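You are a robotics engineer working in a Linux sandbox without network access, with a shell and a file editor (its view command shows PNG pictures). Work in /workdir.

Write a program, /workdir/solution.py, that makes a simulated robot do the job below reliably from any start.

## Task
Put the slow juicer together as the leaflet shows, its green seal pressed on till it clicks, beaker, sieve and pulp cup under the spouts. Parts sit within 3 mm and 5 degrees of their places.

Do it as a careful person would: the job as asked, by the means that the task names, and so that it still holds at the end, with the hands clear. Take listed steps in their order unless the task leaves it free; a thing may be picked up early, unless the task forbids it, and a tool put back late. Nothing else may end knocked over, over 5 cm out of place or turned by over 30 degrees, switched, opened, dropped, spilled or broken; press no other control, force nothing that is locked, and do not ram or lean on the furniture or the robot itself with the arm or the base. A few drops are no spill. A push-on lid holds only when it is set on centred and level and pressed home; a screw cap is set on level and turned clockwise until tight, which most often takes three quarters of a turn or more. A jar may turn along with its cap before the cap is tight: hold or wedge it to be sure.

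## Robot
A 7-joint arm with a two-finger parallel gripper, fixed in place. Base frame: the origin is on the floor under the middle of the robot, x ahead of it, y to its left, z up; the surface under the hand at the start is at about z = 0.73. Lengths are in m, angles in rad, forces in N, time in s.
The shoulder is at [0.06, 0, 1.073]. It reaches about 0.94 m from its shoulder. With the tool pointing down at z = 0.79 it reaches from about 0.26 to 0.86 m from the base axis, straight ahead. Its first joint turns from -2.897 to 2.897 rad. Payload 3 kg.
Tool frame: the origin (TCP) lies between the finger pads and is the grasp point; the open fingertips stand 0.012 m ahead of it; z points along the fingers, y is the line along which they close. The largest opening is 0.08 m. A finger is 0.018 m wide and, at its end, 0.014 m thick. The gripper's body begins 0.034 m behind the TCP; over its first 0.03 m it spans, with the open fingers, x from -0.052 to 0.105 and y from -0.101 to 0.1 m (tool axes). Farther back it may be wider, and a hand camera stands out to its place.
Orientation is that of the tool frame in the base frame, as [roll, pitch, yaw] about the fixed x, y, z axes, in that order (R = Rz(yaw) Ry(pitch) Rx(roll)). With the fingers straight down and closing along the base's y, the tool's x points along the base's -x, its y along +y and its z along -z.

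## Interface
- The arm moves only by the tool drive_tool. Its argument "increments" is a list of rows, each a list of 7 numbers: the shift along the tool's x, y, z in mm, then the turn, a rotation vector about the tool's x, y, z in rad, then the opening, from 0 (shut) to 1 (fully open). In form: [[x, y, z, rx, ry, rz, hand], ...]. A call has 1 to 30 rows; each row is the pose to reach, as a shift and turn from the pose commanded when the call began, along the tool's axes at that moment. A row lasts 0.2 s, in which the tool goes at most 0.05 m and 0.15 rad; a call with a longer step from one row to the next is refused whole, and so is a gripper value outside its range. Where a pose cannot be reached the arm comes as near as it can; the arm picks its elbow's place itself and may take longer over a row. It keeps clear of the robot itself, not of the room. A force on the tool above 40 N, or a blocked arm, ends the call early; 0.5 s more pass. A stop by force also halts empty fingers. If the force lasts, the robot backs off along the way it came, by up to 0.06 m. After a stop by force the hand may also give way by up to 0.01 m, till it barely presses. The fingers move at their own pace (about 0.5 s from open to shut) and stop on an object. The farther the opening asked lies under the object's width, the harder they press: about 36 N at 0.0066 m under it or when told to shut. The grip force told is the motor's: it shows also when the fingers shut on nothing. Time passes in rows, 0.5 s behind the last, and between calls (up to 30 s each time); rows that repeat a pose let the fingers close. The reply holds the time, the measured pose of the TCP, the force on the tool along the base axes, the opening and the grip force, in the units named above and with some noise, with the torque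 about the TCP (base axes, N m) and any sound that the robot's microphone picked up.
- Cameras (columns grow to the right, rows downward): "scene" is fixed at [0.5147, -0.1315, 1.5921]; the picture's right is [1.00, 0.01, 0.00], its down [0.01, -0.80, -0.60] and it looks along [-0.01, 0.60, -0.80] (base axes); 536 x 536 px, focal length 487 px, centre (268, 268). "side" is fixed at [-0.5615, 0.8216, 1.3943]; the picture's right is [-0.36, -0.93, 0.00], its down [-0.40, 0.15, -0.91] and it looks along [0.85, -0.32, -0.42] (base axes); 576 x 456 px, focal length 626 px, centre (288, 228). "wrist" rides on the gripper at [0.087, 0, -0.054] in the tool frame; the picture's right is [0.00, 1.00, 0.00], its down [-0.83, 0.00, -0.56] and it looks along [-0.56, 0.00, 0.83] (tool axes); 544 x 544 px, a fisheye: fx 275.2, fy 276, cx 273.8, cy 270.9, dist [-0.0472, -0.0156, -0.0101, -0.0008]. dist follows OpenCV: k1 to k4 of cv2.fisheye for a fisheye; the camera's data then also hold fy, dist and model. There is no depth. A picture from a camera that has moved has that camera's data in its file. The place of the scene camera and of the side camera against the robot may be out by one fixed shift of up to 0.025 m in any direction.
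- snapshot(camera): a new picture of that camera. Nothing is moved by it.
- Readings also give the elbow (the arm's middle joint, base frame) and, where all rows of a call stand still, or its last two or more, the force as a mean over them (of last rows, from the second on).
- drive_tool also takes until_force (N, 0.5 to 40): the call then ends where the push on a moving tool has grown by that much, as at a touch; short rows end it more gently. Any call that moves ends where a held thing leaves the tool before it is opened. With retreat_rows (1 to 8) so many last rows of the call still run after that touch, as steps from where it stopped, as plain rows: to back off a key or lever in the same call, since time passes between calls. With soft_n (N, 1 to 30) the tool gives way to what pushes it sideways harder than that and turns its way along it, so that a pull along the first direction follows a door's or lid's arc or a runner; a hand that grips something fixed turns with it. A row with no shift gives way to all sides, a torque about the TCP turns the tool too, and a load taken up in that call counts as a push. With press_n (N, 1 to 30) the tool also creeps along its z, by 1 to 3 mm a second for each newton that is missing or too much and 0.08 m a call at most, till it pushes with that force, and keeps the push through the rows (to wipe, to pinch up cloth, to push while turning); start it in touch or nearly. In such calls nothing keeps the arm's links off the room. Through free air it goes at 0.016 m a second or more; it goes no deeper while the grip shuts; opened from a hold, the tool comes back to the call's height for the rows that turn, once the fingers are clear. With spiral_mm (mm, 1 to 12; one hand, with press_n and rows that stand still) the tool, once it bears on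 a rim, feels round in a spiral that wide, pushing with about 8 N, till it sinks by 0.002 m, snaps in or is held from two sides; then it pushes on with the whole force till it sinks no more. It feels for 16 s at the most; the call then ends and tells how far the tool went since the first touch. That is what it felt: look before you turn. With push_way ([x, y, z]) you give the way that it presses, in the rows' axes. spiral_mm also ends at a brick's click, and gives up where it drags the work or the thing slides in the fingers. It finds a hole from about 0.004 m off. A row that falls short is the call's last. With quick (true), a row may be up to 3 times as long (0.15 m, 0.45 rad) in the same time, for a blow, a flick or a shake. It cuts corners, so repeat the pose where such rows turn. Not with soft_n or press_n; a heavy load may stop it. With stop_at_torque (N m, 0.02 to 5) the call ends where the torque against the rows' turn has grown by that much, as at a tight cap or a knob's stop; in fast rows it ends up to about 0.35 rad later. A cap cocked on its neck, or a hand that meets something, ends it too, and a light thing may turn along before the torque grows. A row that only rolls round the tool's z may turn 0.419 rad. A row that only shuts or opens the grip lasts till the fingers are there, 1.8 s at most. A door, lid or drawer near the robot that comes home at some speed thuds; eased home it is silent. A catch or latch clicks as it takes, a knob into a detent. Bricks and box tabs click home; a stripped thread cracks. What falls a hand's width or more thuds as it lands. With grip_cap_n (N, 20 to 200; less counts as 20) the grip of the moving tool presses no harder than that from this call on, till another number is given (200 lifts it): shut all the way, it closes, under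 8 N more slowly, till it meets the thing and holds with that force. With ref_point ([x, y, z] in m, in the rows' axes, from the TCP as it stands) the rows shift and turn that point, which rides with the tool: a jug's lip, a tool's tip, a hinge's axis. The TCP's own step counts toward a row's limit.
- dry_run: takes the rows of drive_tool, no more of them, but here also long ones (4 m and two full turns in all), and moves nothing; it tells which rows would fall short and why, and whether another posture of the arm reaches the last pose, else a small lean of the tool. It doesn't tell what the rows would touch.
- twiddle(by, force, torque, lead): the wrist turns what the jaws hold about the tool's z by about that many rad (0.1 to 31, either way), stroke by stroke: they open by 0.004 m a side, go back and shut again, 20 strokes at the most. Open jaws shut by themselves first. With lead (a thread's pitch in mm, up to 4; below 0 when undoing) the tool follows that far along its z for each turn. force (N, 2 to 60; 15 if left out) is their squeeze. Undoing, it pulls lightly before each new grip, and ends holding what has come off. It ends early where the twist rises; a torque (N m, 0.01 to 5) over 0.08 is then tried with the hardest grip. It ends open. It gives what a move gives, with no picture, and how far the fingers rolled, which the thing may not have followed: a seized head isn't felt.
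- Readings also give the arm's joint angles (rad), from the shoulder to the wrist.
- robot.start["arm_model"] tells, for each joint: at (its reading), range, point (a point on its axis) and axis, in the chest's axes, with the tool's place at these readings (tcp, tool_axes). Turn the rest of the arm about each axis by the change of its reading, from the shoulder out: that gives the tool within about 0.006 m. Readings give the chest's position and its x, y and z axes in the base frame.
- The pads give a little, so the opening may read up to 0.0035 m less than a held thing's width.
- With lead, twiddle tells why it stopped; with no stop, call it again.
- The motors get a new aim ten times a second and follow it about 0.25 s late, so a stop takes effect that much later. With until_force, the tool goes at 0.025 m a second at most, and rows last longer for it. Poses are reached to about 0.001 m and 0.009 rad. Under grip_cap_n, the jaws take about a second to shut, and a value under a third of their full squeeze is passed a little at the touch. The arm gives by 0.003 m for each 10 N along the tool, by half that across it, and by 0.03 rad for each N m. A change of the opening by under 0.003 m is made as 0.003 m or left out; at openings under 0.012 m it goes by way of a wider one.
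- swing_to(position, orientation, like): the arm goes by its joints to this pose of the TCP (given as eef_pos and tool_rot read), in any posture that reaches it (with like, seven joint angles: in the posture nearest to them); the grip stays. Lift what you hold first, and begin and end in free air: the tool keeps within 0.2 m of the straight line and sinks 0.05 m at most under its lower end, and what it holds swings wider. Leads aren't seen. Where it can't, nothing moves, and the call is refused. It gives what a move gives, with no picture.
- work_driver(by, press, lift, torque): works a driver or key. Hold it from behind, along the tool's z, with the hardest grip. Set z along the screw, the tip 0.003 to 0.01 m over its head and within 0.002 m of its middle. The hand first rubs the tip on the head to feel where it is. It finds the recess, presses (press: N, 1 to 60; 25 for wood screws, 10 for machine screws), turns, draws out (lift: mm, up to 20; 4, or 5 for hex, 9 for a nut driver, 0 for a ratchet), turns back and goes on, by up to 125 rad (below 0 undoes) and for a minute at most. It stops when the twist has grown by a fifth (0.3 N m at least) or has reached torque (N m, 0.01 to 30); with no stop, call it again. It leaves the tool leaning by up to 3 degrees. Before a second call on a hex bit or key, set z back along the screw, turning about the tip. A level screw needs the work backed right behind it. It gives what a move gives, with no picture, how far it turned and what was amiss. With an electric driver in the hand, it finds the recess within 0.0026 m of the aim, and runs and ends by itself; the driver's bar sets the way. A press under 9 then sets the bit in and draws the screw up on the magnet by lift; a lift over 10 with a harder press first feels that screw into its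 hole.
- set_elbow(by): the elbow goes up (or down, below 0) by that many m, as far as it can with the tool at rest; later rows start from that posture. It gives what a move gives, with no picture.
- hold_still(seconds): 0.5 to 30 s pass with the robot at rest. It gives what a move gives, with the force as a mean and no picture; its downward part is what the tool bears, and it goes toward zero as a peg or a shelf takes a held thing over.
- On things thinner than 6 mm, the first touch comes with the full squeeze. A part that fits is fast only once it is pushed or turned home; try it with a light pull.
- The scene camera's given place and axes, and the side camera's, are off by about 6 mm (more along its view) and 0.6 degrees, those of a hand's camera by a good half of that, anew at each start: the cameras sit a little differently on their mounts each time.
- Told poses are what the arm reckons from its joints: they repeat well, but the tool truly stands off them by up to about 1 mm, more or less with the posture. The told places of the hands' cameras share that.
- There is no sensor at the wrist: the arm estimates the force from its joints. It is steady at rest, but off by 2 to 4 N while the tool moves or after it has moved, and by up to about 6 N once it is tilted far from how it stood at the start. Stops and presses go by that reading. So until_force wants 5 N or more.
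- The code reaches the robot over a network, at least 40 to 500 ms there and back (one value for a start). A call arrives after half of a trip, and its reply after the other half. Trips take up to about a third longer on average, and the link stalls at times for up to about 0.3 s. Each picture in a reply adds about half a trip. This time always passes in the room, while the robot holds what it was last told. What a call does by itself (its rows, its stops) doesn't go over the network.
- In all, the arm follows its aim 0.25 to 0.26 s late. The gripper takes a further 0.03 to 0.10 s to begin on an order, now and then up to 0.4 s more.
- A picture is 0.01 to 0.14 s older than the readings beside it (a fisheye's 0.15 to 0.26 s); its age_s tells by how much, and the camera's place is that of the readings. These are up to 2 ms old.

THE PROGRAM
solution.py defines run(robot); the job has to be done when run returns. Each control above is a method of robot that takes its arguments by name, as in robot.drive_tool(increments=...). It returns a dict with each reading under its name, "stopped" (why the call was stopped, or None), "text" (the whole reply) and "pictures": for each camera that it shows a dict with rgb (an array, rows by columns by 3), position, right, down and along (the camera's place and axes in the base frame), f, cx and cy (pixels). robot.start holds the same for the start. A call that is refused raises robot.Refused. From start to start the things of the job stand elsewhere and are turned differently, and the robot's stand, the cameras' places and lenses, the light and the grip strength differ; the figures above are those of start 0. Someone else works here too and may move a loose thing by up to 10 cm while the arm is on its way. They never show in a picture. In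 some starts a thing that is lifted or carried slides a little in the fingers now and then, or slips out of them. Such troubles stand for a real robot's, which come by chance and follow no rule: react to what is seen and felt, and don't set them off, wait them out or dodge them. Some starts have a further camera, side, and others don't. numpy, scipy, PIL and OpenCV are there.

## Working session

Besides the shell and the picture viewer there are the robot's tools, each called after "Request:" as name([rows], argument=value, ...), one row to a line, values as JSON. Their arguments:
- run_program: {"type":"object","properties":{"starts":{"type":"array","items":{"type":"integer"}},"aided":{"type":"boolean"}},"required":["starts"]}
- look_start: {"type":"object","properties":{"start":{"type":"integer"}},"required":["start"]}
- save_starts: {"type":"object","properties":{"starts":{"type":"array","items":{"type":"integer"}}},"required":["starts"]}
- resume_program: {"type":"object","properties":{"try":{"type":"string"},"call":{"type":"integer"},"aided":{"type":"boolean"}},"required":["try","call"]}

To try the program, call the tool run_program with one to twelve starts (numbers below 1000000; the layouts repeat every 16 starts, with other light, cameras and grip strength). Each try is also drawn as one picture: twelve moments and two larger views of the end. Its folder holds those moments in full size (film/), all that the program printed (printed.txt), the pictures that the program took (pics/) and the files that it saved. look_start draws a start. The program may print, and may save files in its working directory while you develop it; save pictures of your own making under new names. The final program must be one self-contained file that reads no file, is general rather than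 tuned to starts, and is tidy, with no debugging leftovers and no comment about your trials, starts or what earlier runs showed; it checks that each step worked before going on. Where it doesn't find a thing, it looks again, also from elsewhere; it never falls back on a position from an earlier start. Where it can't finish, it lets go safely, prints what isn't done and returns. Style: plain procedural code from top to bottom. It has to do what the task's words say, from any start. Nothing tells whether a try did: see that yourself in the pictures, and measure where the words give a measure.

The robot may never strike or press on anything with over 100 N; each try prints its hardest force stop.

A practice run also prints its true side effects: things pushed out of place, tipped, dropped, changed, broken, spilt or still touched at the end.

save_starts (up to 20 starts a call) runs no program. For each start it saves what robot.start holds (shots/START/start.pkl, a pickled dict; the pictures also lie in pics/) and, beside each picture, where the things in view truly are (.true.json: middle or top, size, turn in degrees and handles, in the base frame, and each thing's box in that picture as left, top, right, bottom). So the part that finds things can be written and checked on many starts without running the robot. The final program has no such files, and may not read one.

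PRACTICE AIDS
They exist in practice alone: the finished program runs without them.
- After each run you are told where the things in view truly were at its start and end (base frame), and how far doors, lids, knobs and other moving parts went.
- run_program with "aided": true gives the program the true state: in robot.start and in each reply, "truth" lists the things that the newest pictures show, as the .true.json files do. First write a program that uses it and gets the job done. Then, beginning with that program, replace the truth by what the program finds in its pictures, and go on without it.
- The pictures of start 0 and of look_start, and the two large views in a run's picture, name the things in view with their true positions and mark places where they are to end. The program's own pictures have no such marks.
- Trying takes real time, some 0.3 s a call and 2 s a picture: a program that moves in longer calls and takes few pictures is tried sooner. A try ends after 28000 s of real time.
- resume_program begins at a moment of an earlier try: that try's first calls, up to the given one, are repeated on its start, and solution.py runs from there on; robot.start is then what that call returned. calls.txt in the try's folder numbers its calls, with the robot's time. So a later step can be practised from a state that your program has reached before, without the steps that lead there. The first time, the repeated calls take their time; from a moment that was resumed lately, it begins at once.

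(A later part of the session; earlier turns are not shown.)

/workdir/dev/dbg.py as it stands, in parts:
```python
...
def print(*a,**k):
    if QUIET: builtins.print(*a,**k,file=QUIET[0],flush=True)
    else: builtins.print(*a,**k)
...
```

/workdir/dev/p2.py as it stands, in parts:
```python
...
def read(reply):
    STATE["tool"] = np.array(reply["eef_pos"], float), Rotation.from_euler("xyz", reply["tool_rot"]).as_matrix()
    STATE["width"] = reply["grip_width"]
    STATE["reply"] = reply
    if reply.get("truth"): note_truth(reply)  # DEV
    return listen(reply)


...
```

Request:
run_program(starts=[304,305,306,307,308,309,310,311,312,313,314,315])

```text
start 304: the program ran to its end; ended at 1034 s after 527 calls; force stops 0; side effects: none; picture: runs/076_start304/film.png
truly, at the start (base frame, m): juicer motor middle [0.463, 0.392, 0.812], turned -45.0 degrees; juicer bowl middle [0.182, 0.521, 0.774], turned -45.0 degrees; wiper frame middle [0.243, 0.641, 0.762], turned -45.0 degrees; juicer strainer middle [0.358, 0.576, 0.765], turned -45.0 degrees; auger middle [0.617, 0.08, 0.771], turned -28.0 degrees; chute lid middle [0.535, 0.159, 0.781], turned -45.0 degrees; fruit pusher middle [0.778, 0.212, 0.773], turned -45.0 degrees; spout stopper middle [0.17, 0.372, 0.739], turned -41.0 degrees; juice beaker middle [0.603, 0.26, 0.775], turned -45.0 degrees; pulp cup middle [0.674, 0.175, 0.775], turned -45.0 degrees; froth sieve middle [0.738, 0.286, 0.747], turned -118.0 degrees; green seal middle [0.559, 0.64, 0.734], turned -107.0 degrees; left draining tray middle [0.26, 0.568, 0.736], turned -45.0 degrees
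truly, at the end (base frame, m): juicer motor middle [0.463, 0.392, 0.812], turned -45.0 degrees; juicer bowl middle [0.475, 0.405, 0.892], turned -45.0 degrees; wiper frame middle [0.473, 0.402, 0.89], turned -50.0 degrees; juicer strainer middle [0.473, 0.403, 0.893], turned -50.0 degrees; auger middle [0.472, 0.402, 0.9], turned 2.0 degrees; chute lid middle [0.477, 0.406, 0.968], turned -45.0 degrees; fruit pusher middle [0.463, 0.391, 0.989], turned -49.0 degrees; spout stopper middle [0.393, 0.416, 0.89], turned 11.0 degrees; juice beaker middle [0.373, 0.419, 0.779], turned -90.0 degrees; pulp cup middle [0.491, 0.303, 0.779], turned -10.0 degrees; froth sieve middle [0.373, 0.419, 0.817], turned -23.0 degrees; green seal middle [0.472, 0.402, 0.867], turned -114.0 degrees
truly, parts that move: coffee mill crank turns from 0 (shut) to 360 (open) degrees: -0 at the start, -0 to -0 on the way, -0 at the end
The juicer is put together.

start 305: the program ran to its end; ended at 1094 s after 533 calls; force stops 0; side effects: none; picture: runs/076_start305/film.png
truly, at the start (base frame, m): juicer motor middle [0.534, 0.392, 0.812], turned -45.0 degrees; juicer bowl middle [0.253, 0.521, 0.774], turned -45.0 degrees; wiper frame middle [0.313, 0.641, 0.762], turned -45.0 degrees; juicer strainer middle [0.429, 0.576, 0.765], turned -45.0 degrees; auger middle [0.687, 0.056, 0.771], turned -45.0 degrees; chute lid middle [0.606, 0.159, 0.781], turned -45.0 degrees; fruit pusher middle [0.849, 0.212, 0.773], turned -45.0 degrees; spout stopper middle [0.378, 0.477, 0.745], turned -45.0 degrees; juice beaker middle [0.674, 0.26, 0.775], turned -45.0 degrees; pulp cup middle [0.745, 0.175, 0.775], turned -45.0 degrees; froth sieve middle [0.793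, 0.3, 0.747], turned 145.0 degrees; green seal middle [0.366, 0.731, 0.738], turned -78.0 degrees; right draining tray middle [0.709, 0.189, 0.736], turned -45.0 degrees
truly, at the end (base frame, m): juicer motor middle [0.534, 0.392, 0.812], turned -45.0 degrees; juicer bowl middle [0.547, 0.405, 0.892], turned -44.0 degrees; wiper frame middle [0.544, 0.403, 0.89], turned -41.0 degrees; juicer strainer middle [0.544, 0.402, 0.893], turned -40.0 degrees; auger middle [0.544, 0.402, 0.9], turned -5.0 degrees; chute lid middle [0.549, 0.407, 0.968], turned -44.0 degrees; fruit pusher middle [0.534, 0.392, 0.989], turned -20.0 degrees; spout stopper middle [0.464, 0.416, 0.891], turned -77.0 degrees; juice beaker middle [0.445, 0.42, 0.779], turned -80.0 degrees; pulp cup middle [0.561, 0.303, 0.779], turned -1.0 degrees; froth sieve middle [0.445, 0.42, 0.817], turned -170.0 degrees; green seal middle [0.544, 0.402, 0.867], turned -68.0 degrees
truly, parts that move: coffee mill drawer slides from 0 (shut) to 70 (open) mm: -0 at the start, -0 to -0 on the way, -0 at the end
The juicer is put together.

start 306: the program ran to its end; ended at 1004 s after 493 calls; force stops 0; side effects: none; picture: runs/076_start306/film.png
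truly, at the start (base frame, m): juicer motor middle [0.392, 0.392, 0.812], turned -45.0 degrees; juicer bowl middle [0.111, 0.521, 0.774], turned -45.0 degrees; wiper frame middle [0.172, 0.641, 0.762], turned -45.0 degrees; juicer strainer middle [0.287, 0.576, 0.765], turned -45.0 degrees; auger middle [0.542, 0.048, 0.771], turned -46.0 degrees; chute lid middle [0.464, 0.153, 0.781], turned -47.0 degrees; fruit pusher middle [0.708, 0.2, 0.773], turned -46.0 degrees; spout stopper middle [0.157, 0.343, 0.741], turned -155.0 degrees; juice beaker middle [0.535, 0.252, 0.775], turned -46.0 degrees; pulp cup middle [0.631, 0.122, 0.775], turned 169.0 degrees; froth sieve middle [0.64, 0.283, 0.747], turned -46.0 degrees; green seal middle [0.342, 0.755, 0.734], turned 103.0 degrees; left draining tray middle [0.189, 0.568, 0.736], turned -45.0 degrees
truly, at the end (base frame, m): juicer motor middle [0.392, 0.392, 0.812], turned -45.0 degrees; juicer bowl middle [0.404, 0.404, 0.892], turned -45.0 degrees; wiper frame middle [0.401, 0.401, 0.89], turned -40.0 degrees; juicer strainer middle [0.401, 0.402, 0.893], turned -41.0 degrees; auger middle [0.401, 0.402, 0.9], turned -12.0 degrees; chute lid middle [0.405, 0.405, 0.968], turned -45.0 degrees; fruit pusher middle [0.39, 0.39, 0.989], turned -41.0 degrees; spout stopper middle [0.322, 0.416, 0.89], turned 149.0 degrees; juice beaker middle [0.302, 0.419, 0.779], turned -82.0 degrees; pulp cup middle [0.419, 0.302, 0.779], turned -147.0 degrees; froth sieve middle [0.303, 0.42, 0.817], turned -92.0 degrees; green seal middle [0.401, 0.401, 0.867], turned 102.0 degrees
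truly, parts that move: coffee mill crank turns from 0 (shut) to 360 (open) degrees: -0 at the start, -0 to -0 on the way, -0 at the end; coffee mill drawer slides from 0 (shut) to 70 (open) mm: -0 at the start, -0 to -0 on the way, -0 at the end
The juicer is put together.

start 307: the program ran to its end; ended at 1019 s after 512 calls; force stops 0; side effects: none; picture: runs/076_start307/film.png
truly, at the start (base frame, m): juicer motor middle [0.534, 0.392, 0.812], turned -45.0 degrees; juicer bowl middle [0.253, 0.521, 0.774], turned -45.0 degrees; wiper frame middle [0.313, 0.641, 0.762], turned -45.0 degrees; juicer strainer middle [0.429, 0.576, 0.765], turned -45.0 degrees; auger middle [0.716, 0.073, 0.771], turned 7.0 degrees; chute lid middle [0.606, 0.159, 0.781], turned -45.0 degrees; fruit pusher middle [0.849, 0.212, 0.773], turned -45.0 degrees; spout stopper middle [0.378, 0.477, 0.745], turned -45.0 degrees; juice beaker middle [0.674, 0.26, 0.775], turned -45.0 degrees; pulp cup middle [0.771, 0.178, 0.775], turned 133.0 degrees; froth sieve middle [0.796, 0.303, 0.747], turned -170.0 degrees; green seal middle [0.531, 0.685, 0.734], turned 176.0 degrees
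truly, at the end (base frame, m): juicer motor middle [0.534, 0.392, 0.812], turned -45.0 degrees; juicer bowl middle [0.546, 0.405, 0.892], turned -45.0 degrees; wiper frame middle [0.543, 0.402, 0.89], turned -51.0 degrees; juicer strainer middle [0.543, 0.402, 0.893], turned -50.0 degrees; auger middle [0.543, 0.402, 0.9], turned -10.0 degrees; chute lid middle [0.547, 0.406, 0.968], turned -45.0 degrees; fruit pusher middle [0.532, 0.391, 0.989], turned -46.0 degrees; spout stopper middle [0.464, 0.417, 0.891], turned -80.0 degrees; juice beaker middle [0.444, 0.419, 0.779], turned -90.0 degrees; pulp cup middle [0.561, 0.302, 0.779], turned 168.0 degrees; froth sieve middle [0.445, 0.419, 0.817], turned -125.0 degrees; green seal middle [0.543, 0.402, 0.867], turned -3.0 degrees
truly, parts that move: coffee mill drawer slides from 0 (shut) to 70 (open) mm: -0 at the start, -0 to -0 on the way, -0 at the end
pusher: it slipped from the fingers.
The juicer is put together.

start 308: the program ran to its end; ended at 1114 s after 501 calls; force stops 0; side effects: none; picture: runs/076_start308/film.png
truly, at the start (base frame, m): juicer motor middle [0.498, 0.427, 0.812], turned -45.0 degrees; juicer bowl middle [0.217, 0.556, 0.774], turned -45.0 degrees; wiper frame middle [0.278, 0.677, 0.762], turned -45.0 degrees; juicer strainer middle [0.393, 0.611, 0.765], turned -45.0 degrees; auger middle [0.651, 0.091, 0.771], turned -45.0 degrees; chute lid middle [0.57, 0.194, 0.781], turned -45.0 degrees; fruit pusher middle [0.813, 0.247, 0.773], turned -45.0 degrees; spout stopper middle [0.252, 0.428, 0.745], turned -93.0 degrees; juice beaker middle [0.639, 0.295, 0.775], turned -45.0 degrees; pulp cup middle [0.703, 0.161, 0.775], turned -140.0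 degrees; froth sieve middle [0.742, 0.328, 0.747], turned -45.0 degrees; green seal middle [0.438, 0.783, 0.734], turned -138.0 degrees; left draining tray middle [0.295, 0.603, 0.736], turned -45.0 degrees
truly, at the end (base frame, m): juicer motor middle [0.498, 0.428, 0.812], turned -45.0 degrees; juicer bowl middle [0.51, 0.44, 0.892], turned -45.0 degrees; wiper frame middle [0.507, 0.437, 0.89], turned -50.0 degrees; juicer strainer middle [0.508, 0.437, 0.893], turned -50.0 degrees; auger middle [0.507, 0.437, 0.9], turned -10.0 degrees; chute lid middle [0.512, 0.442, 0.968], turned -45.0 degrees; fruit pusher middle [0.498, 0.427, 0.989], turned -51.0 degrees; spout stopper middle [0.428, 0.452, 0.89], turned -127.0 degrees; juice beaker middle [0.409, 0.455, 0.779], turned -90.0 degrees; pulp cup middle [0.526, 0.338, 0.779], turned -105.0 degrees; froth sieve middle [0.41, 0.454, 0.817], turned -40.0 degrees; green seal middle [0.507, 0.437, 0.867], turned 141.0 degrees
truly, parts that move: coffee mill drawer slides from 0 (shut) to 70 (open) mm: -0 at the start, -0 to -0 on the way, -0 at the end
The juicer is put together.

start 309: the program ran to its end; ended at 1026 s after 565 calls; force stops 0; side effects: none; picture: runs/076_start309/film.png
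truly, at the start (base frame, m): juicer motor middle [0.392, 0.392, 0.812], turned -45.0 degrees; juicer bowl middle [0.111, 0.521, 0.774], turned -45.0 degrees; wiper frame middle [0.172, 0.641, 0.762], turned -45.0 degrees; juicer strainer middle [0.287, 0.576, 0.765], turned -45.0 degrees; auger middle [0.545, 0.056, 0.771], turned -45.0 degrees; chute lid middle [0.464, 0.159, 0.781], turned -45.0 degrees; fruit pusher middle [0.718, 0.22, 0.773], turned 9.0 degrees; spout stopper middle [0.237, 0.477, 0.745], turned -45.0 degrees; juice beaker middle [0.532, 0.26, 0.775], turned -45.0 degrees; pulp cup middle [0.611, 0.144, 0.775], turned -145.0 degrees; froth sieve middle [0.636, 0.293, 0.747], turned -45.0 degrees; green seal middle [0.377, 0.678, 0.734], turned 168.0 degrees; right draining tray middle [0.568, 0.189, 0.736], turned -45.0 degrees
truly, at the end (base frame, m): juicer motor middle [0.392, 0.392, 0.812], turned -45.0 degrees; juicer bowl middle [0.404, 0.404, 0.892], turned -46.0 degrees; wiper frame middle [0.401, 0.402, 0.89], turned -40.0 degrees; juicer strainer middle [0.401, 0.402, 0.893], turned -41.0 degrees; auger middle [0.401, 0.402, 0.9], turned -6.0 degrees; chute lid middle [0.404, 0.405, 0.968], turned -46.0 degrees; fruit pusher middle [0.389, 0.391, 0.989], turned 11.0 degrees; spout stopper middle [0.322, 0.417, 0.89], turned -75.0 degrees; juice beaker middle [0.302, 0.42, 0.779], turned -141.0 degrees; pulp cup middle [0.419, 0.303, 0.779], turned -100.0 degrees; froth sieve middle [0.303, 0.42, 0.817], turned -20.0 degrees; green seal middle [0.401, 0.402, 0.867], turned -8.0 degrees
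truly, parts that move: coffee mill drawer slides from 0 (shut) to 70 (open) mm: -0 at the start, -0 to -0 on the way, -0 at the end
beaker: it slipped from the fingers.
The juicer is put together.

start 310: the program ran to its end; ended at 1023 s after 562 calls; force stops 0; side effects: none; picture: runs/076_start310/film.png
truly, at the start (base frame, m): juicer motor middle [0.427, 0.357, 0.812], turned -45.0 degrees; juicer bowl middle [0.147, 0.486, 0.774], turned -45.0 degrees; wiper frame middle [0.207, 0.606, 0.762], turned -45.0 degrees; juicer strainer middle [0.322, 0.54, 0.765], turned -45.0 degrees; auger middle [0.554, 0.025, 0.771], turned 39.0 degrees; chute lid middle [0.5, 0.123, 0.781], turned -45.0 degrees; fruit pusher middle [0.742, 0.177, 0.773], turned -45.0 degrees; spout stopper middle [0.272, 0.442, 0.745], turned -45.0 degrees; juice beaker middle [0.568, 0.224, 0.775], turned -45.0 degrees; pulp cup middle [0.674, 0.114, 0.775], turned 172.0 degrees; froth sieve middle [0.672, 0.257, 0.747], turned -45.0 degrees; green seal middle [0.438, 0.619, 0.734], turned 44.0 degrees; right draining tray middle [0.603, 0.153, 0.736], turned -45.0 degrees
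truly, at the end (base frame, m): juicer motor middle [0.428, 0.357, 0.812], turned -45.0 degrees; juicer bowl middle [0.44, 0.369, 0.892], turned -46.0 degrees; wiper frame middle [0.437, 0.367, 0.89], turned -40.0 degrees; juicer strainer middle [0.438, 0.367, 0.893], turned -41.0 degrees; auger middle [0.437, 0.367, 0.9], turned 0.0 degrees; chute lid middle [0.441, 0.372, 0.968], turned -46.0 degrees; fruit pusher middle [0.426, 0.358, 0.989], turned -39.0 degrees; spout stopper middle [0.358, 0.382, 0.89], turned -75.0 degrees; juice beaker middle [0.338, 0.384, 0.779], turned -100.0 degrees; pulp cup middle [0.455, 0.268, 0.779], turned -143.0 degrees; froth sieve middle [0.337, 0.383, 0.817], turned -34.0 degrees; green seal middle [0.437, 0.367, 0.867], turned -110.0 degrees
truly, parts that move: coffee mill crank turns from 0 (shut) to 360 (open) degrees: -0 at the start, -0 to -0 on the way, -0 at the end; coffee mill drawer slides from 0 (shut) to 70 (open) mm: -0 at the start, -0 to -0 on the way, -0 at the end
lid: it slipped from the fingers.
The juicer is put together.

start 311: the program ran to its end; ended at 990 s after 514 calls; force stops 0; side effects: none; picture: runs/076_start311/film.png
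truly, at the start (base frame, m): juicer motor middle [0.534, 0.392, 0.812], turned -45.0 degrees; juicer bowl middle [0.253, 0.521, 0.774], turned -45.0 degrees; wiper frame middle [0.313, 0.641, 0.762], turned -45.0 degrees; juicer strainer middle [0.429, 0.576, 0.765], turned -45.0 degrees; auger middle [0.687, 0.056, 0.771], turned -45.0 degrees; chute lid middle [0.606, 0.159, 0.781], turned -45.0 degrees; fruit pusher middle [0.849, 0.212, 0.773], turned -45.0 degrees; spout stopper middle [0.287, 0.351, 0.741], turned 94.0 degrees; juice beaker middle [0.674, 0.26, 0.775], turned -45.0 degrees; pulp cup middle [0.745, 0.175, 0.775], turned -45.0 degrees; froth sieve middle [0.778, 0.293, 0.747], turned -45.0 degrees; green seal middle [0.56, 0.715, 0.734], turned -4.0 degrees; left draining tray middle [0.33, 0.568, 0.736], turned -45.0 degrees
truly, at the end (base frame, m): juicer motor middle [0.534, 0.392, 0.812], turned -45.0 degrees; juicer bowl middle [0.546, 0.404, 0.892], turned -44.0 degrees; wiper frame middle [0.544, 0.402, 0.89], turned -39.0 degrees; juicer strainer middle [0.544, 0.402, 0.893], turned -40.0 degrees; auger middle [0.543, 0.401, 0.9], turned 7.0 degrees; chute lid middle [0.546, 0.406, 0.968], turned -44.0 degrees; fruit pusher middle [0.532, 0.391, 0.989], turned -14.0 degrees; spout stopper middle [0.464, 0.415, 0.89], turned 59.0 degrees; juice beaker middle [0.443, 0.419, 0.779], turned -80.0 degrees; pulp cup middle [0.56, 0.303, 0.779], turned 3.0 degrees; froth sieve middle [0.443, 0.419, 0.817], turned -10.0 degrees; green seal middle [0.543, 0.402, 0.867], turned -79.0 degrees
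truly, parts that move: coffee mill drawer slides from 0 (shut) to 70 (open) mm: -0 at the start, -0 to -0 on the way, -0 at the end; coffee mill crank turns from 0 (shut) to 360 (open) degrees: -0 at the start, -0 to -0 on the way, -0 at the end
The juicer is put together.

start 312: the program ran to its end; ended at 936 s after 489 calls; force stops 0; side effects: none; picture: runs/076_start312/film.png
truly, at the start (base frame, m): juicer motor middle [0.534, 0.392, 0.812], turned -45.0 degrees; juicer bowl middle [0.253, 0.521, 0.774], turned -45.0 degrees; wiper frame middle [0.313, 0.641, 0.762], turned -45.0 degrees; juicer strainer middle [0.429, 0.576, 0.765], turned -45.0 degrees; auger middle [0.687, 0.056, 0.771], turned -45.0 degrees; chute lid middle [0.606, 0.159, 0.781], turned -45.0 degrees; fruit pusher middle [0.849, 0.212, 0.773], turned -45.0 degrees; spout stopper middle [0.322, 0.333, 0.741], turned 51.0 degrees; juice beaker middle [0.674, 0.26, 0.775], turned -45.0 degrees; pulp cup middle [0.752, 0.117, 0.775], turned 24.0 degrees; froth sieve middle [0.778, 0.293, 0.747], turned -45.0 degrees; green seal middle [0.39, 0.727, 0.738], turned -9.0 degrees
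truly, at the end (base frame, m): juicer motor middle [0.534, 0.392, 0.812], turned -45.0 degrees; juicer bowl middle [0.546, 0.404, 0.892], turned -44.0 degrees; wiper frame middle [0.542, 0.401, 0.89], turned -49.0 degrees; juicer strainer middle [0.543, 0.401, 0.893], turned -49.0 degrees; auger middle [0.543, 0.401, 0.9], turned -9.0 degrees; chute lid middle [0.547, 0.405, 0.968], turned -45.0 degrees; fruit pusher middle [0.532, 0.39, 0.989], turned -20.0 degrees; spout stopper middle [0.464, 0.414, 0.891], turned 50.0 degrees; juice beaker middle [0.444, 0.419, 0.779], turned -90.0 degrees; pulp cup middle [0.56, 0.302, 0.779], turned 60.0 degrees; froth sieve middle [0.444, 0.419, 0.817], turned -40.0 degrees; green seal middle [0.543, 0.401, 0.867], turned 156.0 degrees
truly, parts that move: coffee mill drawer slides from 0 (shut) to 70 (open) mm: -0 at the start, -0 to -0 on the way, -0 at the end
stopper: it is not between the fingers.
The juicer is put together.

start 313: the program ran to its end; ended at 891 s after 491 calls; force stops 0; side effects: none; picture: runs/076_start313/film.png
truly, at the start (base frame, m): juicer motor middle [0.569, 0.286, 0.812], turned -45.0 degrees; juicer bowl middle [0.288, 0.415, 0.774], turned -45.0 degrees; wiper frame middle [0.349, 0.535, 0.762], turned -45.0 degrees; juicer strainer middle [0.464, 0.47, 0.765], turned -45.0 degrees; auger middle [0.718, -0.07, 0.771], turned 5.0 degrees; chute lid middle [0.641, 0.053, 0.781], turned -45.0 degrees; fruit pusher middle [0.884, 0.106, 0.773], turned -45.0 degrees; spout stopper middle [0.324, 0.3, 0.745], turned -76.0 degrees; juice beaker middle [0.709, 0.153, 0.775], turned -45.0 degrees; pulp cup middle [0.78, 0.069, 0.775], turned -45.0 degrees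; froth sieve middle [0.813, 0.187, 0.747], turned -45.0 degrees; green seal middle [0.435, 0.612, 0.738], turned -152.0 degrees; left draining tray middle [0.366, 0.462, 0.736], turned -45.0 degrees
truly, at the end (base frame, m): juicer motor middle [0.569, 0.286, 0.812], turned -45.0 degrees; juicer bowl middle [0.582, 0.299, 0.892], turned -45.0 degrees; wiper frame middle [0.579, 0.297, 0.89], turned -50.0 degrees; juicer strainer middle [0.579, 0.297, 0.893], turned -50.0 degrees; auger middle [0.579, 0.296, 0.9], turned 0.0 degrees; chute lid middle [0.583, 0.301, 0.968], turned -45.0 degrees; fruit pusher middle [0.569, 0.286, 0.989], turned -30.0 degrees; spout stopper middle [0.499, 0.31, 0.89], turned -110.0 degrees; juice beaker middle [0.479, 0.313, 0.779], turned -80.0 degrees; pulp cup middle [0.597, 0.196, 0.779], turned -10.0 degrees; froth sieve middle [0.48, 0.313, 0.817], turned -10.0 degrees; green seal middle [0.579, 0.296, 0.867], turned -168.0 degrees
truly, parts that move: coffee mill drawer slides from 0 (shut) to 70 (open) mm: -0 at the start, -0 to -0 on the way, -0 at the end
The juicer is put together.

start 314: the program ran to its end; ended at 1037 s after 474 calls; force stops 0; side effects: none; picture: runs/076_start314/film.png
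truly, at the start (base frame, m): juicer motor middle [0.498, 0.357, 0.812], turned -45.0 degrees; juicer bowl middle [0.217, 0.486, 0.774], turned -45.0 degrees; wiper frame middle [0.278, 0.606, 0.762], turned -45.0 degrees; juicer strainer middle [0.393, 0.54, 0.765], turned -45.0 degrees; auger middle [0.654, 0.002, 0.771], turned -26.0 degrees; chute lid middle [0.57, 0.123, 0.781], turned -45.0 degrees; fruit pusher middle [0.813, 0.177, 0.773], turned -45.0 degrees; spout stopper middle [0.343, 0.442, 0.745], turned -45.0 degrees; juice beaker middle [0.639, 0.224, 0.775], turned -45.0 degrees; pulp cup middle [0.709, 0.139, 0.775], turned -45.0 degrees; froth sieve middle [0.742, 0.257, 0.747], turned -45.0 degrees; green seal middle [0.313, 0.696, 0.738], turned 62.0 degrees; left draining tray middle [0.295, 0.532, 0.736], turned -45.0 degrees
truly, at the end (base frame, m): juicer motor middle [0.498, 0.357, 0.812], turned -45.0 degrees; juicer bowl middle [0.511, 0.369, 0.892], turned -44.0 degrees; wiper frame middle [0.509, 0.367, 0.89], turned -48.0 degrees; juicer strainer middle [0.509, 0.366, 0.893], turned -48.0 degrees; auger middle [0.507, 0.366, 0.9], turned -29.0 degrees; chute lid middle [0.512, 0.369, 0.968], turned -44.0 degrees; fruit pusher middle [0.498, 0.353, 0.989], turned -49.0 degrees; spout stopper middle [0.429, 0.378, 0.891], turned -77.0 degrees; juice beaker middle [0.409, 0.382, 0.779], turned -80.0 degrees; pulp cup middle [0.527, 0.266, 0.779], turned -9.0 degrees; froth sieve middle [0.409, 0.382, 0.817], turned -29.0 degrees; green seal middle [0.508, 0.366, 0.867], turned -44.0 degrees
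truly, parts that move: pepper mill crank turns from 0 (shut) to 360 (open) degrees: 0 at the start, 0 to 0 on the way, 0 at the end; coffee mill drawer slides from 0 (shut) to 70 (open) mm: -0 at the start, -0 to -0 on the way, -0 at the end
The juicer is put together.

start 315: the program ran to its end; ended at 1092 s after 544 calls; force stops 0; side effects: none; picture: runs/076_start315/film.png
truly, at the start (base frame, m): juicer motor middle [0.534, 0.463, 0.812], turned -45.0 degrees; juicer bowl middle [0.253, 0.592, 0.774], turned -45.0 degrees; wiper frame middle [0.313, 0.712, 0.762], turned -45.0 degrees; juicer strainer middle [0.429, 0.646, 0.765], turned -45.0 degrees; auger middle [0.687, 0.127, 0.771], turned -45.0 degrees; chute lid middle [0.606, 0.229, 0.781], turned -45.0 degrees; fruit pusher middle [0.825, 0.228, 0.773], turned -132.0 degrees; spout stopper middle [0.378, 0.548, 0.745], turned -45.0 degrees; juice beaker middle [0.674, 0.33, 0.775], turned -45.0 degrees; pulp cup middle [0.745, 0.245, 0.775], turned -45.0 degrees; froth sieve middle [0.778, 0.363, 0.747], turned -45.0 degrees; green seal middle [0.55, 0.727, 0.734], turned -11.0 degrees
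truly, at the end (base frame, m): juicer motor middle [0.534, 0.463, 0.812], turned -45.0 degrees; juicer bowl middle [0.546, 0.475, 0.892], turned -45.0 degrees; wiper frame middle [0.543, 0.472, 0.89], turned -30.0 degrees; juicer strainer middle [0.543, 0.473, 0.893], turned -40.0 degrees; auger middle [0.543, 0.472, 0.9], turned -10.0 degrees; chute lid middle [0.547, 0.475, 0.968], turned -44.0 degrees; fruit pusher middle [0.532, 0.459, 0.989], turned -126.0 degrees; spout stopper middle [0.463, 0.486, 0.89], turned -79.0 degrees; juice beaker middle [0.444, 0.49, 0.779], turned -80.0 degrees; pulp cup middle [0.56, 0.373, 0.779], turned 0.0 degrees; froth sieve middle [0.445, 0.49, 0.817], turned -30.0 degrees; green seal middle [0.543, 0.472, 0.867], turned -48.0 degrees
truly, parts that move: coffee mill crank turns from 0 (shut) to 360 (open) degrees: -0 at the start, -0 to -0 on the way, -0 at the end
The juicer is put together.
```

```bash
cd /workdir; ls runs/076_start314 runs/076_start314/film | head -50; ls runs/076_start314/pics | wc -l; ls runs/076_start314/pics | tail -5
```

```text
runs/076_start314:
calls.txt
film
film.png
pics
printed.txt
solution.py

runs/076_start314/film:
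00_0s.png
01_30s.png
02_57s.png
03_127s.png
04_183s.png
05_263s.png
06_326s.png
07_452s.png
08_626s.png
09_816s.png
10_906s.png
11_1037s.png
148
506_wrist.png
515_wrist.json
515_wrist.png
524_wrist.json
524_wrist.png
```

View /workdir/runs/076_start314/film.png

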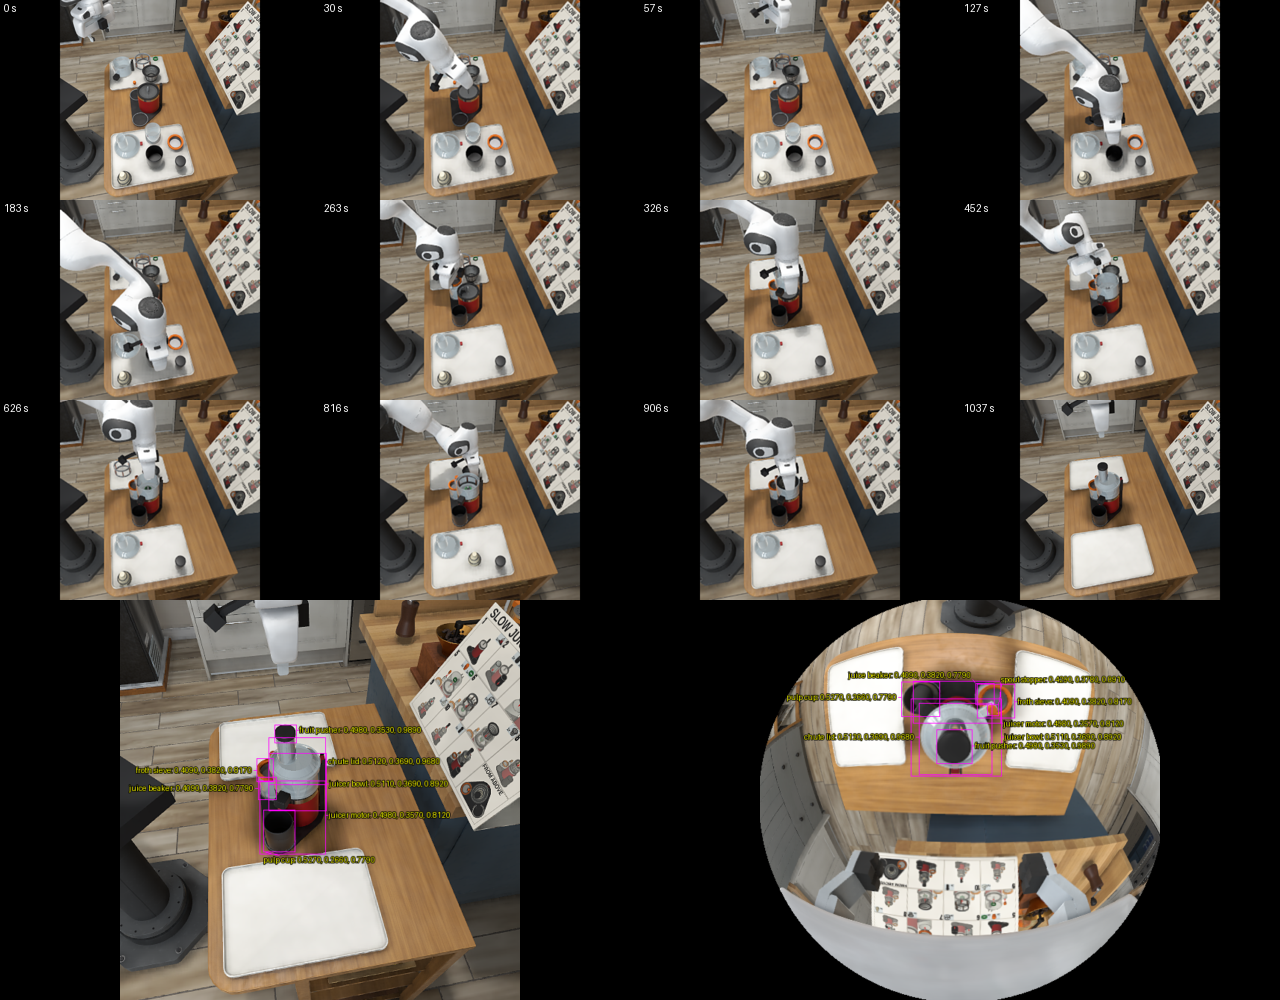

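```bash
cd /workdir; cat > /tmp/chk.py <<'P'
import numpy as np,sys
names='motor bowl frame strainer auger lid pusher stopper beaker cup sieve seal'.split()
c=np.sqrt(.5); R=np.array([[c,c],[-c,c]])
foot=np.array([9.7,9.7])
nom={'bowl':(0,3.6),'frame':(0,0),'strainer':(0,0),'auger':(0,0),'seal':(0,0),'lid':(0,5.5),'pusher':(0,-16),'stopper':(-66,-46),'beaker':(-82.7,-57.9),'sieve':(-82.7,-57.9),'cup':(82.7,-57.9)}
grid=498.18+35.355*np.arange(-9,4)
def check(rows):
    out=[]
    for line in rows.strip().splitlines():
        v=line.split(); s=v[0]; p=np.array(v[1:],float).reshape(-1,2)
        m=np.array([grid[np.abs(grid-x).argmin()] if np.abs(grid-x).min()<0.51 else x for x in p[0]])
        d={n:p[k]-m-foot-R@np.array(nom[n]) for k,n in enumerate(names) if k and k<len(p)}
        out.append([d.get(n,(np.nan,np.nan)) for n in names[1:]])
        print(s,' '.join(f'{n[:5]} {np.linalg.norm(x):.1f}' for n,x in d.items()))
    out=np.array(out)
    print('mean',{n:np.nanmean(out[:,k],0).round(1).tolist() for k,n in enumerate(names[1:])})
    print('std',{n:np.nanstd(out[:,k],0).round(1).tolist() for k,n in enumerate(names[1:])})
P
python3 - <<'P'
exec(open('/tmp/chk.py').read())
check('''
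304 463 392 475 405 473 402 473 403 472 402 477 406 463 391 393 416 373 419 491 303 373 419 472 402
305 534 392 547 405 544 403 544 402 544 402 549 407 534 392 464 416 445 420 561 303 445 420 544 402
306 392 392 404 404 401 401 401 402 401 402 405 405 390 390 322 416 302 419 419 302 303 420 401 401
307 534 392 546 405 543 402 543 402 543 402 547 406 532 391 464 417 444 419 561 302 445 419 543 402
308 498 428 510 440 507 437 508 437 507 437 512 442 498 427 428 452 409 455 526 338 410 454 507 437
309 392 392 404 404 401 402 401 402 401 402 404 405 389 391 322 417 302 420 419 303 303 420 401 402
310 428 357 440 369 437 367 438 367 437 367 441 372 426 358 358 382 338 384 455 268 337 383 437 367
311 534 392 546 404 544 402 544 402 543 401 546 406 532 391 464 415 443 419 560 303 443 419 543 402
312 534 392 546 404 542 401 543 401 543 401 547 405 532 390 464 414 444 419 560 302 444 419 543 401
313 569 286 582 299 579 297 579 297 579 296 583 301 569 286 499 310 479 313 597 196 480 313 579 296
314 498 357 511 369 509 367 509 366 507 366 512 369 498 353 429 378 409 382 527 266 409 382 508 366
315 534 463 546 475 543 472 543 473 543 472 547 475 532 459 463 486 444 490 560 373 445 490 543 472
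''')
P
sed -n 1,40p runs/076_start314/calls.txt | cut -c1-150
```

```text
304 bowl 0.6 frame 0.5 strai 1.3 auger 0.6 lid 0.7 pushe 1.9 stopp 0.3 beake 0.4 cup 1.1 sieve 0.4 seal 0.6
305 bowl 1.4 frame 1.4 strai 0.8 auger 0.8 lid 2.3 pushe 2.6 stopp 0.1 beake 1.4 cup 0.6 sieve 1.4 seal 0.8
306 bowl 0.5 frame 1.2 strai 0.8 auger 0.8 lid 1.0 pushe 0.7 stopp 0.6 beake 0.5 cup 0.5 sieve 0.9 seal 1.2
307 bowl 0.7 frame 0.3 strai 0.3 auger 0.3 lid 0.3 pushe 0.5 stopp 1.0 beake 0.4 cup 0.5 sieve 1.2 seal 0.3
308 bowl 0.5 frame 1.1 strai 0.7 auger 1.1 lid 0.5 pushe 1.6 stopp 0.7 beake 0.6 cup 0.6 sieve 2.0 seal 1.1
309 bowl 0.5 frame 0.8 strai 0.8 auger 0.8 lid 1.8 pushe 1.6 stopp 1.2 beake 0.8 cup 0.7 sieve 0.9 seal 0.8
310 bowl 0.2 frame 0.9 strai 0.6 auger 0.9 lid 1.8 pushe 2.9 stopp 1.5 beake 0.3 cup 1.0 sieve 1.6 seal 0.9
311 bowl 0.4 frame 0.8 strai 0.8 auger 0.8 lid 1.2 pushe 0.5 stopp 1.0 beake 0.9 cup 1.0 sieve 0.9 seal 0.3
312 bowl 0.4 frame 1.5 strai 0.8 auger 0.8 lid 0.7 pushe 0.5 stopp 2.0 beake 0.4 cup 0.9 sieve 0.4 seal 0.8
313 bowl 1.1 frame 1.3 strai 1.3 auger 0.5 lid 1.5 pushe 2.3 stopp 0.4 beake 0.3 cup 0.9 sieve 0.9 seal 0.5
314 bowl 0.6 frame 1.2 strai 1.2 auger 1.0 lid 1.4 pushe 2.6 stopp 2.6 beake 2.1 cup 1.9 sieve 2.1 seal 0.5
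315 bowl 0.2 frame 0.6 strai 0.5 auger 0.6 lid 1.4 pushe 2.2 stopp 1.2 beake 0.2 cup 0.8 sieve 1.2 seal 0.6
mean {'bowl': [0.2, 0.1], 'frame': [-0.1, 0.1], 'strainer': [0.1, 0.2], 'auger': [-0.4, -0.1], 'lid': [-0.1, 0.1], 'pusher': [0.5, 0.3], 'stopper': [-0.3, -0.2], 'beaker': [0.1, -0.3], 'cup': [0.1, 0.0], 'sieve': [0.5, -0.3], 'seal': [-0.3, -0.1]}
std {'bowl': [0.5, 0.4], 'frame': [0.8, 0.7], 'strainer': [0.6, 0.6], 'auger': [0.5, 0.5], 'lid': [0.9, 1.0], 'pusher': [1.1, 1.4], 'stopper': [0.4, 1.1], 'beaker': [0.5, 0.6], 'cup': [0.7, 0.6], 'sieve': [0.8, 0.8], 'seal': [0.5, 0.5]}
1 0.2 s snapshot
2 3.5 s drive_tool
3 4.9 s drive_tool
4 6.1 s drive_tool
5 6.4 s snapshot
6 11.5 s drive_tool
7 13.1 s drive_tool
8 14.3 s drive_tool
9 14.6 s snapshot
10 17.9 s drive_tool
11 19.4 s drive_tool
12 20.6 s drive_tool
13 20.9 s snapshot
14 23.5 s drive_tool
15 25.1 s drive_tool
16 26.3 s drive_tool
17 26.6 s snapshot
18 29.6 s drive_tool
19 31.0 s drive_tool
20 32.2 s drive_tool
21 32.5 s snapshot
22 35.5 s drive_tool
23 37.1 s drive_tool
24 38.3 s drive_tool
25 38.6 s snapshot
26 41.2 s drive_tool
27 42.6 s drive_tool
28 43.8 s drive_tool
29 44.1 s snapshot
30 47.2 s drive_tool
31 48.9 s drive_tool
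32 50.1 s drive_tool
33 50.4 s snapshot
34 56.6 s drive_tool
35 57.9 s drive_tool
36 59.3 s drive_tool
37 60.5 s drive_tool
38 60.8 s snapshot
39 63.4 s drive_tool
40 64.8 s drive_tool
```

```bash
cd /workdir; cat dev/dbg.py | head -120; ls -d runs/07[0-5]*; for r in runs/073*; do echo $r; grep -E "^ +(motor|grip (lid|pusher|beaker)|inspect (bowl|lid|pusher|beaker))" $r/log.txt | cut -c1-210; done | head -70
```

```text
import pickle, os
np.set_printoptions(precision=4, suppress=True, linewidth=200)
NAMES={'motor':'juicer motor','beaker':'juice beaker','cup':'pulp cup','sieve':'froth sieve','bowl':'juicer bowl','stopper':'spout stopper','seal':'green seal','frame':'wiper frame','strainer':'juicer strainer','auger':'auger','lid':'chute lid','pusher':'fruit pusher'}
OFFS={'motor':14.2,'bowl':-4.1,'lid':-5.5}
LOG=[]; DBG=[]; PICS=[]; SEEN=[]; TRUTH={}; TAG=['']
def keep(reply):
    c=dict(reply['pictures']['wrist']); c.update(tool=STATE['tool'],width=STATE['width'],name=TAG[0],truth=reply.get('truth'),mount=STATE['mount'].copy(),parts=dict(STATE['parts']),held=STATE['held'],grip=STATE.get('grip'))
    PICS.append(c); note_truth(reply)
def note_truth(reply):
    SEEN[:]=[t['name'] for t in reply.get('truth') or []]
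    for t in reply.get('truth') or []: TRUTH[t['name']]=t
def true_pose(n):
    t=TRUTH[NAMES[n]]; R=turn(np.radians(t['yaw'])*Z)
    return np.array([*t['centre'][:2],t['foot_top_z'][0]])+R@Y*OFFS.get(n,0)*MM,R
def show(*names):
    for n in names:
        t=TRUTH.get(NAMES[n]) if NAMES[n] in SEEN else None; print('      truth',n,t and (t['centre'],t['yaw'],t['tilt'],t['foot_top_z']))
def st(label=''):
    r=STATE['reply']; print('  ',label,'t',r['time'],'p',r['eef_pos'],'F',r['contact_force'],'w',r['grip_width'],r['grip_force'])
def pp(pose): return f"{pose[0]*1000} tilt {np.degrees(tipping(Z,pose[1][:,2])[:2]).round(1)} yaw {np.degrees(bearing(pose[1][:,0])):.1f}"
def dump(): pickle.dump(PICS,open('pics.pkl','wb'))
def mark(label):
    print('MARK',label,STATE['reply']['time'])
    pickle.dump(({k:v for k,v in STATE.items() if k not in('robot','reply')},TRUTH),open(f'state_{label}.pkl','wb'))
def restore(robot,blob):
    s,t=pickle.loads(blob); STATE.update(s); TRUTH.update(t); STATE['robot']=robot
def err(n):
    if NAMES[n] not in TRUTH or n not in STATE['parts']: return ''
    t=true_pose(n); p=STATE['parts'][n]
    return f"err {((p[0]-t[0])*1000).round(1)}"+(f" {np.degrees(turn_between(t[1],p[1])[2]):.1f}d" if 'boxes' in SHAPES[n] else '')+('' if is_upright(p) else ' LYING')

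def in_hand(n):
    if NAMES[n] not in SEEN: return ''
    tool=STATE['tool']; return f"true {((true_pose(n)[0]-tool[0])@tool[1]*1000).round(1)} tilt {TRUTH[NAMES[n]]['tilt']}"
def foot_at(label,side):
    t=STATE['tool']; f=(t[0]+t[1]@STATE['grip'][0]-STATE['parts']['bowl'][0])*1000
    print(f"      {label} t {STATE['reply']['time']} side {np.degrees(bearing(side)):.0f} e {-f@side:.1f} lat {f@np.cross(Z,side):.1f} z {f[2]:.1f} F {STATE['reply']['contact_force']}")

import builtins, traceback
QUIET=[]
def print(*a,**k):
    if QUIET: builtins.print(*a,**k,file=QUIET[0],flush=True)
    else: builtins.print(*a,**k)
STATE.update(mount=np.zeros(6), parts={}, vacated=[], rims=np.zeros((0,4)), tried=[], fitted=["motor"], held=None, clicks=0, upset=False, final=True)
runs/070_start211
runs/071_start211
runs/072_start211
runs/073_start212
runs/073_start213
runs/073_start214
runs/073_start215
runs/073_start216
runs/073_start217
runs/073_start218
runs/073_start219
runs/073_start220
runs/073_start224
runs/073_start226
runs/073_start227
runs/074_start224
runs/075_start208
runs/075_start224
runs/075_start229
runs/075_start240
runs/075_start242
runs/075_start256
runs/075_start272
runs/075_start288
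runs/073_start212
   motor err [ 1.  -0.6 -0. ] -0.1d 0.73 7 [-0.5883 -1.9633  2.7273 -2.8607 -2.2997 -6.5773]
   grip beaker [ 0.3  0.6 78.9] moved [0.4 0.4 0.1] [-0.  -0.1  0.1] [0.7, 0.49, 0.27] true [ 1.4  1.4 79.2] tilt 0
   inspect beaker [ 0.6 -0.1  0. ] [ 0.  -0.2 -0. ] 0.73 err [ 0.7  0.1 -0. ]
   inspect bowl [-0.3  0.4 -0.1] [ 0.4  0.1 -0. ] 0.52 err [ 2.  -0.7 -0. ] -0.1d
   inspect bowl [-0.7  0.2  0.1] [ 0.4  0.  -1.1] 0.54 err [ 2.  -0.7 -0. ] 0.9d
   grip lid [-15.9   0.8  85.6] moved [ 0.5 -0.3 -0.3] [-0.2 -0.3  0.5] [0.53, 0.47, 0.27, 0.52, 0.54] true [-15.6   2.4  86.2] tilt 0
   inspect lid [ 0.4 -0.2 -0.1] [0.2 0.1 0. ] 0.52 err [ 1.3 -0.5 -0. ] -0.1d
   grip pusher [12.6  0.6 77.3] moved [-1.4  1.   0.3] [-0.5 -0.5  0.3] [0.59, 0.34, 0.27] true [13.7  1.  77.1] tilt 0
   inspect pusher [-0.7 -0.4 -1.1] [ 0.3  0.5 -0. ] 0.63 err [ 2.2  0.4 -0. ]
runs/073_start213
   motor err [ 0.7 -0.8  0.1] -0.1d 0.77 7 [ 2.5279 -3.629   1.7111 -2.7353  2.9513  3.4851]
   grip beaker [-1.1 -1.  77.2] moved [-1.  -1.7 -0.5] [ 0.3 -0.2  0.1] [0.81, 0.42, 0.27] true [-0.6 -0.7 77.5] tilt 0
   inspect beaker [0.4 0.1 0. ] [-0.  -0.3 -0. ] 0.78 err [ 0.3 -1.   0.1]
   inspect bowl [ 0.5 -0.   0.2] [0.3 0.  0.2] 0.63 err [0.6 0.1 0.1] -0.1d
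   inspect bowl [ 0.6 -0.2  0. ] [ 0.3  0.  -0.1] 0.63 err [-0.4  0.1  0.1] -0.1d
   grip lid [-16.2   1.3  85.3] moved [-0.  -0.7 -0.6] [-0.2 -0.3  0.3] [0.57, 0.33, 0.29, 0.57, 0.56] true [-15.6   2.3  85.8] tilt 0
   inspect lid [ 1.1 -0.1 -0. ] [ 0.2 -0.1  0.2] 0.64 err [ 0.2 -0.1  0.1] -0.3d
   grip pusher [ 0.   0.1 78.2] moved [-0.1  0.2  0.1] [-0.3 -0.1  0. ] [0.61, 0.47, 0.38] true [-0.1  0.7 78.1] tilt 1
   inspect pusher [ 0.4 -1.5 -0.4] [-0.8 -0.4  0. ] 0.67 err [ 1.1 -0.4  0.1]
runs/073_start214
   motor err [-1.2 -1.4 -0.3] 0.1d 0.8 7 [-4.6627  3.4898 -0.4413 -6.6216 -3.2098 -3.2228]
   grip beaker [ 0.5 -0.5 78. ] moved [-0.1 -0.3 -0.1] [ 0.2 -0.4 -0. ] [0.77, 0.59, 0.31] true [-1.3  0.3 77.5] tilt 0
   inspect beaker [ 0.9  0.2 -0. ] [-0.1 -0.1  0. ] 0.8 err [-2.7 -1.1 -0.3]
   inspect bowl [-0.6  0.1 -0.2] [ 0.3  0.2 -0.1] 0.54 err [-0.3 -0.5 -0.3] 0.1d
   inspect bowl [-0.1 -0.4 -0.1] [0.3 0.2 0.5] 0.56 err [-1.3  0.6 -0.3] -0.9d
   grip lid [-15.8   2.   85.5] moved [ 0.4  0.3 -0.1] [-0.1 -0.3 -0.2] [0.56, 0.55, 0.31, 0.57, 0.56] true [-17.    1.6  85.7] tilt 0
   inspect lid [ 0.9  0.2 -0.3] [ 0.2 -0.  -0.6] 0.57 err [-1.4 -0.9 -0.3] 0.6d
   grip pusher [-0.5  0.3 79. ] moved [-1.1 -0.1  0.6] [ 0.1 -0.4  0. ] [0.63, 0.56, 0.34] true [-1.6 -0.2 78. ] tilt 0
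   inspect pusher [-0.1 -0.3 -0.5] [-0.5 -0.8 -0. ] 0.71 err [-0.7 -0.9 -0.3]
runs/073_start215
   motor err [ 0.4  0.5 -0.1] -0.3d 0.78 7 [ 0.6364 -3.1104  1.7617  0.1412  2.8499 -3.362 ]
   grip beaker [ 1.1  0.8 78.2] moved [0.8 0.2 0.2] [-0.  -0.2  0. ] [0.74, 0.56, 0.3] true [ 1.9  0.5 77.9] tilt 0
   inspect beaker [ 0.8 -0.2 -0.2] [ 0.  -0.3 -0. ] 0.75 err [ 0.1  0.6 -0.1]
   inspect bowl [-0.2  0.7 -0.1] [ 0.4 -0.  -0.2] 0.58 err [ 1.4  0.5 -0.1] -0.3d
   inspect bowl [-0.3  0.5 -0.2] [ 0.5  0.  -1.2] 0.59 err [ 1.4  0.4 -0.1] 0.7d
   grip lid [-15.5   1.3  85.3] moved [-0.2 -0.  -0.4] [-0.  -0.4  0.6] [0.53, 0.33, 0.26, 0.54, 0.54] true [-14.7   1.7  85.8] tilt 0
   inspect lid [ 0.6  0.6 -0.5] [ 0.2 -0.1 -0.1] 0.58 err [ 1.1 -0.1 -0.1] -0.4d
   grip pusher [12.7  0.7 77.9] moved [-1.   0.4  0.4] [-0.4 -0.3  0.3] [0.64, 0.5, 0.35] true [14.3  0.5 77.1] tilt 0
   inspect pusher [ 0.9 -0.7 -0.7] [-0.6 -0.8 -0. ] 0.59 err [ 2.1  0.7 -0.1]
runs/073_start216
   motor err [-0.1 -0.5 -0.2] 0.0d 0.78 7 [-1.9316  0.0159  0.7858 -5.1546 -0.7927  4.0378]
   grip beaker [-0.4 -0.4 77.8] moved [-0.5 -0.2 -0.2] [ 0.1 -0.2  0. ] [0.78, 0.49, 0.33] true [ 0.3  0.3 77.4] tilt 0
   inspect beaker [ 0.   0.1 -0.1] [ 0.  -0.2 -0. ] 0.79 err [ 1.6 -0.9 -0.2]
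   inspect bowl [ 0.8 -0.   0.1] [ 0.1 -0.1 -0. ] 0.61 err [-0.1  0.5 -0.2] 0.0d
   inspect bowl [ 0.8 -0.1 -0.1] [ 0.2 -0.   0.1] 0.6 err [-0.1  0.5 -0.2] 0.0d
   grip lid [-10.  -14.1  86.3] moved [-0.3 -1.1  0. ] [ 0.2 -0.2 -0.3] [0.53, 0.54, 0.27, 0.53, 0.52] true [ -9.9 -13.   86. ] tilt 0
   inspect lid [ 0.2  0.7 -0. ] [ 0.1 -0.1  0.2] 0.6 err [ 0.6 -0.6 -0.2] -0.9d
   grip pusher [12.2  0.1 77.4] moved [-1.2  0.5  0.7] [-0.4 -0.3  0.2] [0.59, 0.42, 0.38] true [13.5  0.5 75.9] tilt 0
   inspect pusher [ 0.2 -0.5 -0.8] [-0.5 -0.2 -0. ] 0.64 err [ 1.7 -0.2 -0.2]
runs/073_start217
   motor err [ 8.8 26.3 -0. ] -0.2d 0.15 7 [-0.3502 -1.3154  1.1827 -3.7483  2.9479  2.1287]
   motor err [-1.3  0.4 -0. ] 0.4d 0.79 7 [-4.5665 -1.6405 -2.1131 -4.1334  8.217   1.3846]
   grip beaker [ 0.6  0.9 78. ] moved [ 0.8  0.2 -0.4] [ 0.  -0.1 -0. ] [0.83, 0.49, 0.3] true [-0.9 -0.6 77.6] tilt 0
   inspect beaker [ 0.3  0.1 -0.4] [ 0.1 -0.2 -0. ] 0.79 err [-1.8  1.3 -0. ]
   inspect bowl [-0.5  0.6 -0.3] [ 0.3  0.1 -0.4] 0.61 err [-0.3  1.4 -0. ] 0.4d
   inspect bowl [-0.1  0.  -0.9] [ 0.3  0.1 -0. ] 0.61 err [-0.3  1.4 -0. ] 0.4d
   grip lid [-16.    0.2  86.7] moved [-0.4  1.8  0.4] [-0.3 -0.1 -0.1] [0.6, 0.33, 0.25, 0.58, 0.59] true [-15.9  -1.5  86.7] tilt 0
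   inspect lid [ 0.8  0.1 -1.3] [ 0.1  0.  -0.8] 0.61 err [-1.4  0.3 -0. ] 1.4d
   grip pusher [25.9  1.3 74.6] moved [-0.9  0.8  1.8] [-0.3  0.1  0.5] [0.65, 0.65, 0.4] true [26.4  0.3 73.8] tilt 0
   inspect pusher [-1.3 -0.4 -0.9] [ 0.5  1.4 -0. ] 0.72 err [-2.   1.4 -0. ]
runs/073_start218
   motor err [-0.1 -0.3  0.3] -0.3d 0.75 7 [ -1.1223  -2.8717   8.556  -11.7136   7.9088   2.7394]
   grip beaker [-1.5 -0.9 77.8] moved [-1.9 -0.6 -0.4] [ 0.6 -1.5  0.1] [0.57, 0.5, 0.29] true [ 1.3 -0.2 78.8] tilt 0
   inspect beaker [-1.3  1.  -0.4] [ 0.1 -0.  -0. ] 0.59 err [ 1.7 -0.2  0.3]
   inspect bowl [-0.4  0.6  0.1] [ 0.2  0.  -0.2] 0.6 err [ 0.9 -0.3  0.3] -0.3d
   inspect bowl [-0.3 -0.6  0. ] [ 0.1  0.  -0.5] 0.61 err [0.9 1.7 0.3] -0.3d
   grip lid [-15.7   1.8  85.7] moved [ 0.   1.3 -0.3] [-0.2 -0.2  0.2] [0.53, 0.29, 0.24, 0.48, 0.53] true [-15.5   1.8  86.8] tilt 0
   inspect lid [ 0.5  0.6 -0.1] [ 0.  -0.1  0.3] 0.57 err [-0.4  0.   0.3] -0.8d
   grip pusher [ 0.1  0.7 78.3] moved [-0.5  0.7  0.1] [-0.4 -0.   0. ] [0.5, 0.4, 0.32] true [ 0.8 -0.4 77.7] tilt 0
```

Request:
save_starts(starts=[305,310,314,315])

```text
shots/305: start.pkl, pics/000_scene.true.json, pics/000_wrist.true.json, pics/000_side.true.json
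shots/310: start.pkl, pics/000_scene.true.json, pics/000_wrist.true.json, pics/000_side.true.json
shots/314: start.pkl, pics/000_scene.true.json, pics/000_wrist.true.json, pics/000_side.true.json
shots/315: start.pkl, pics/000_scene.true.json, pics/000_wrist.true.json, pics/000_side.true.json
```

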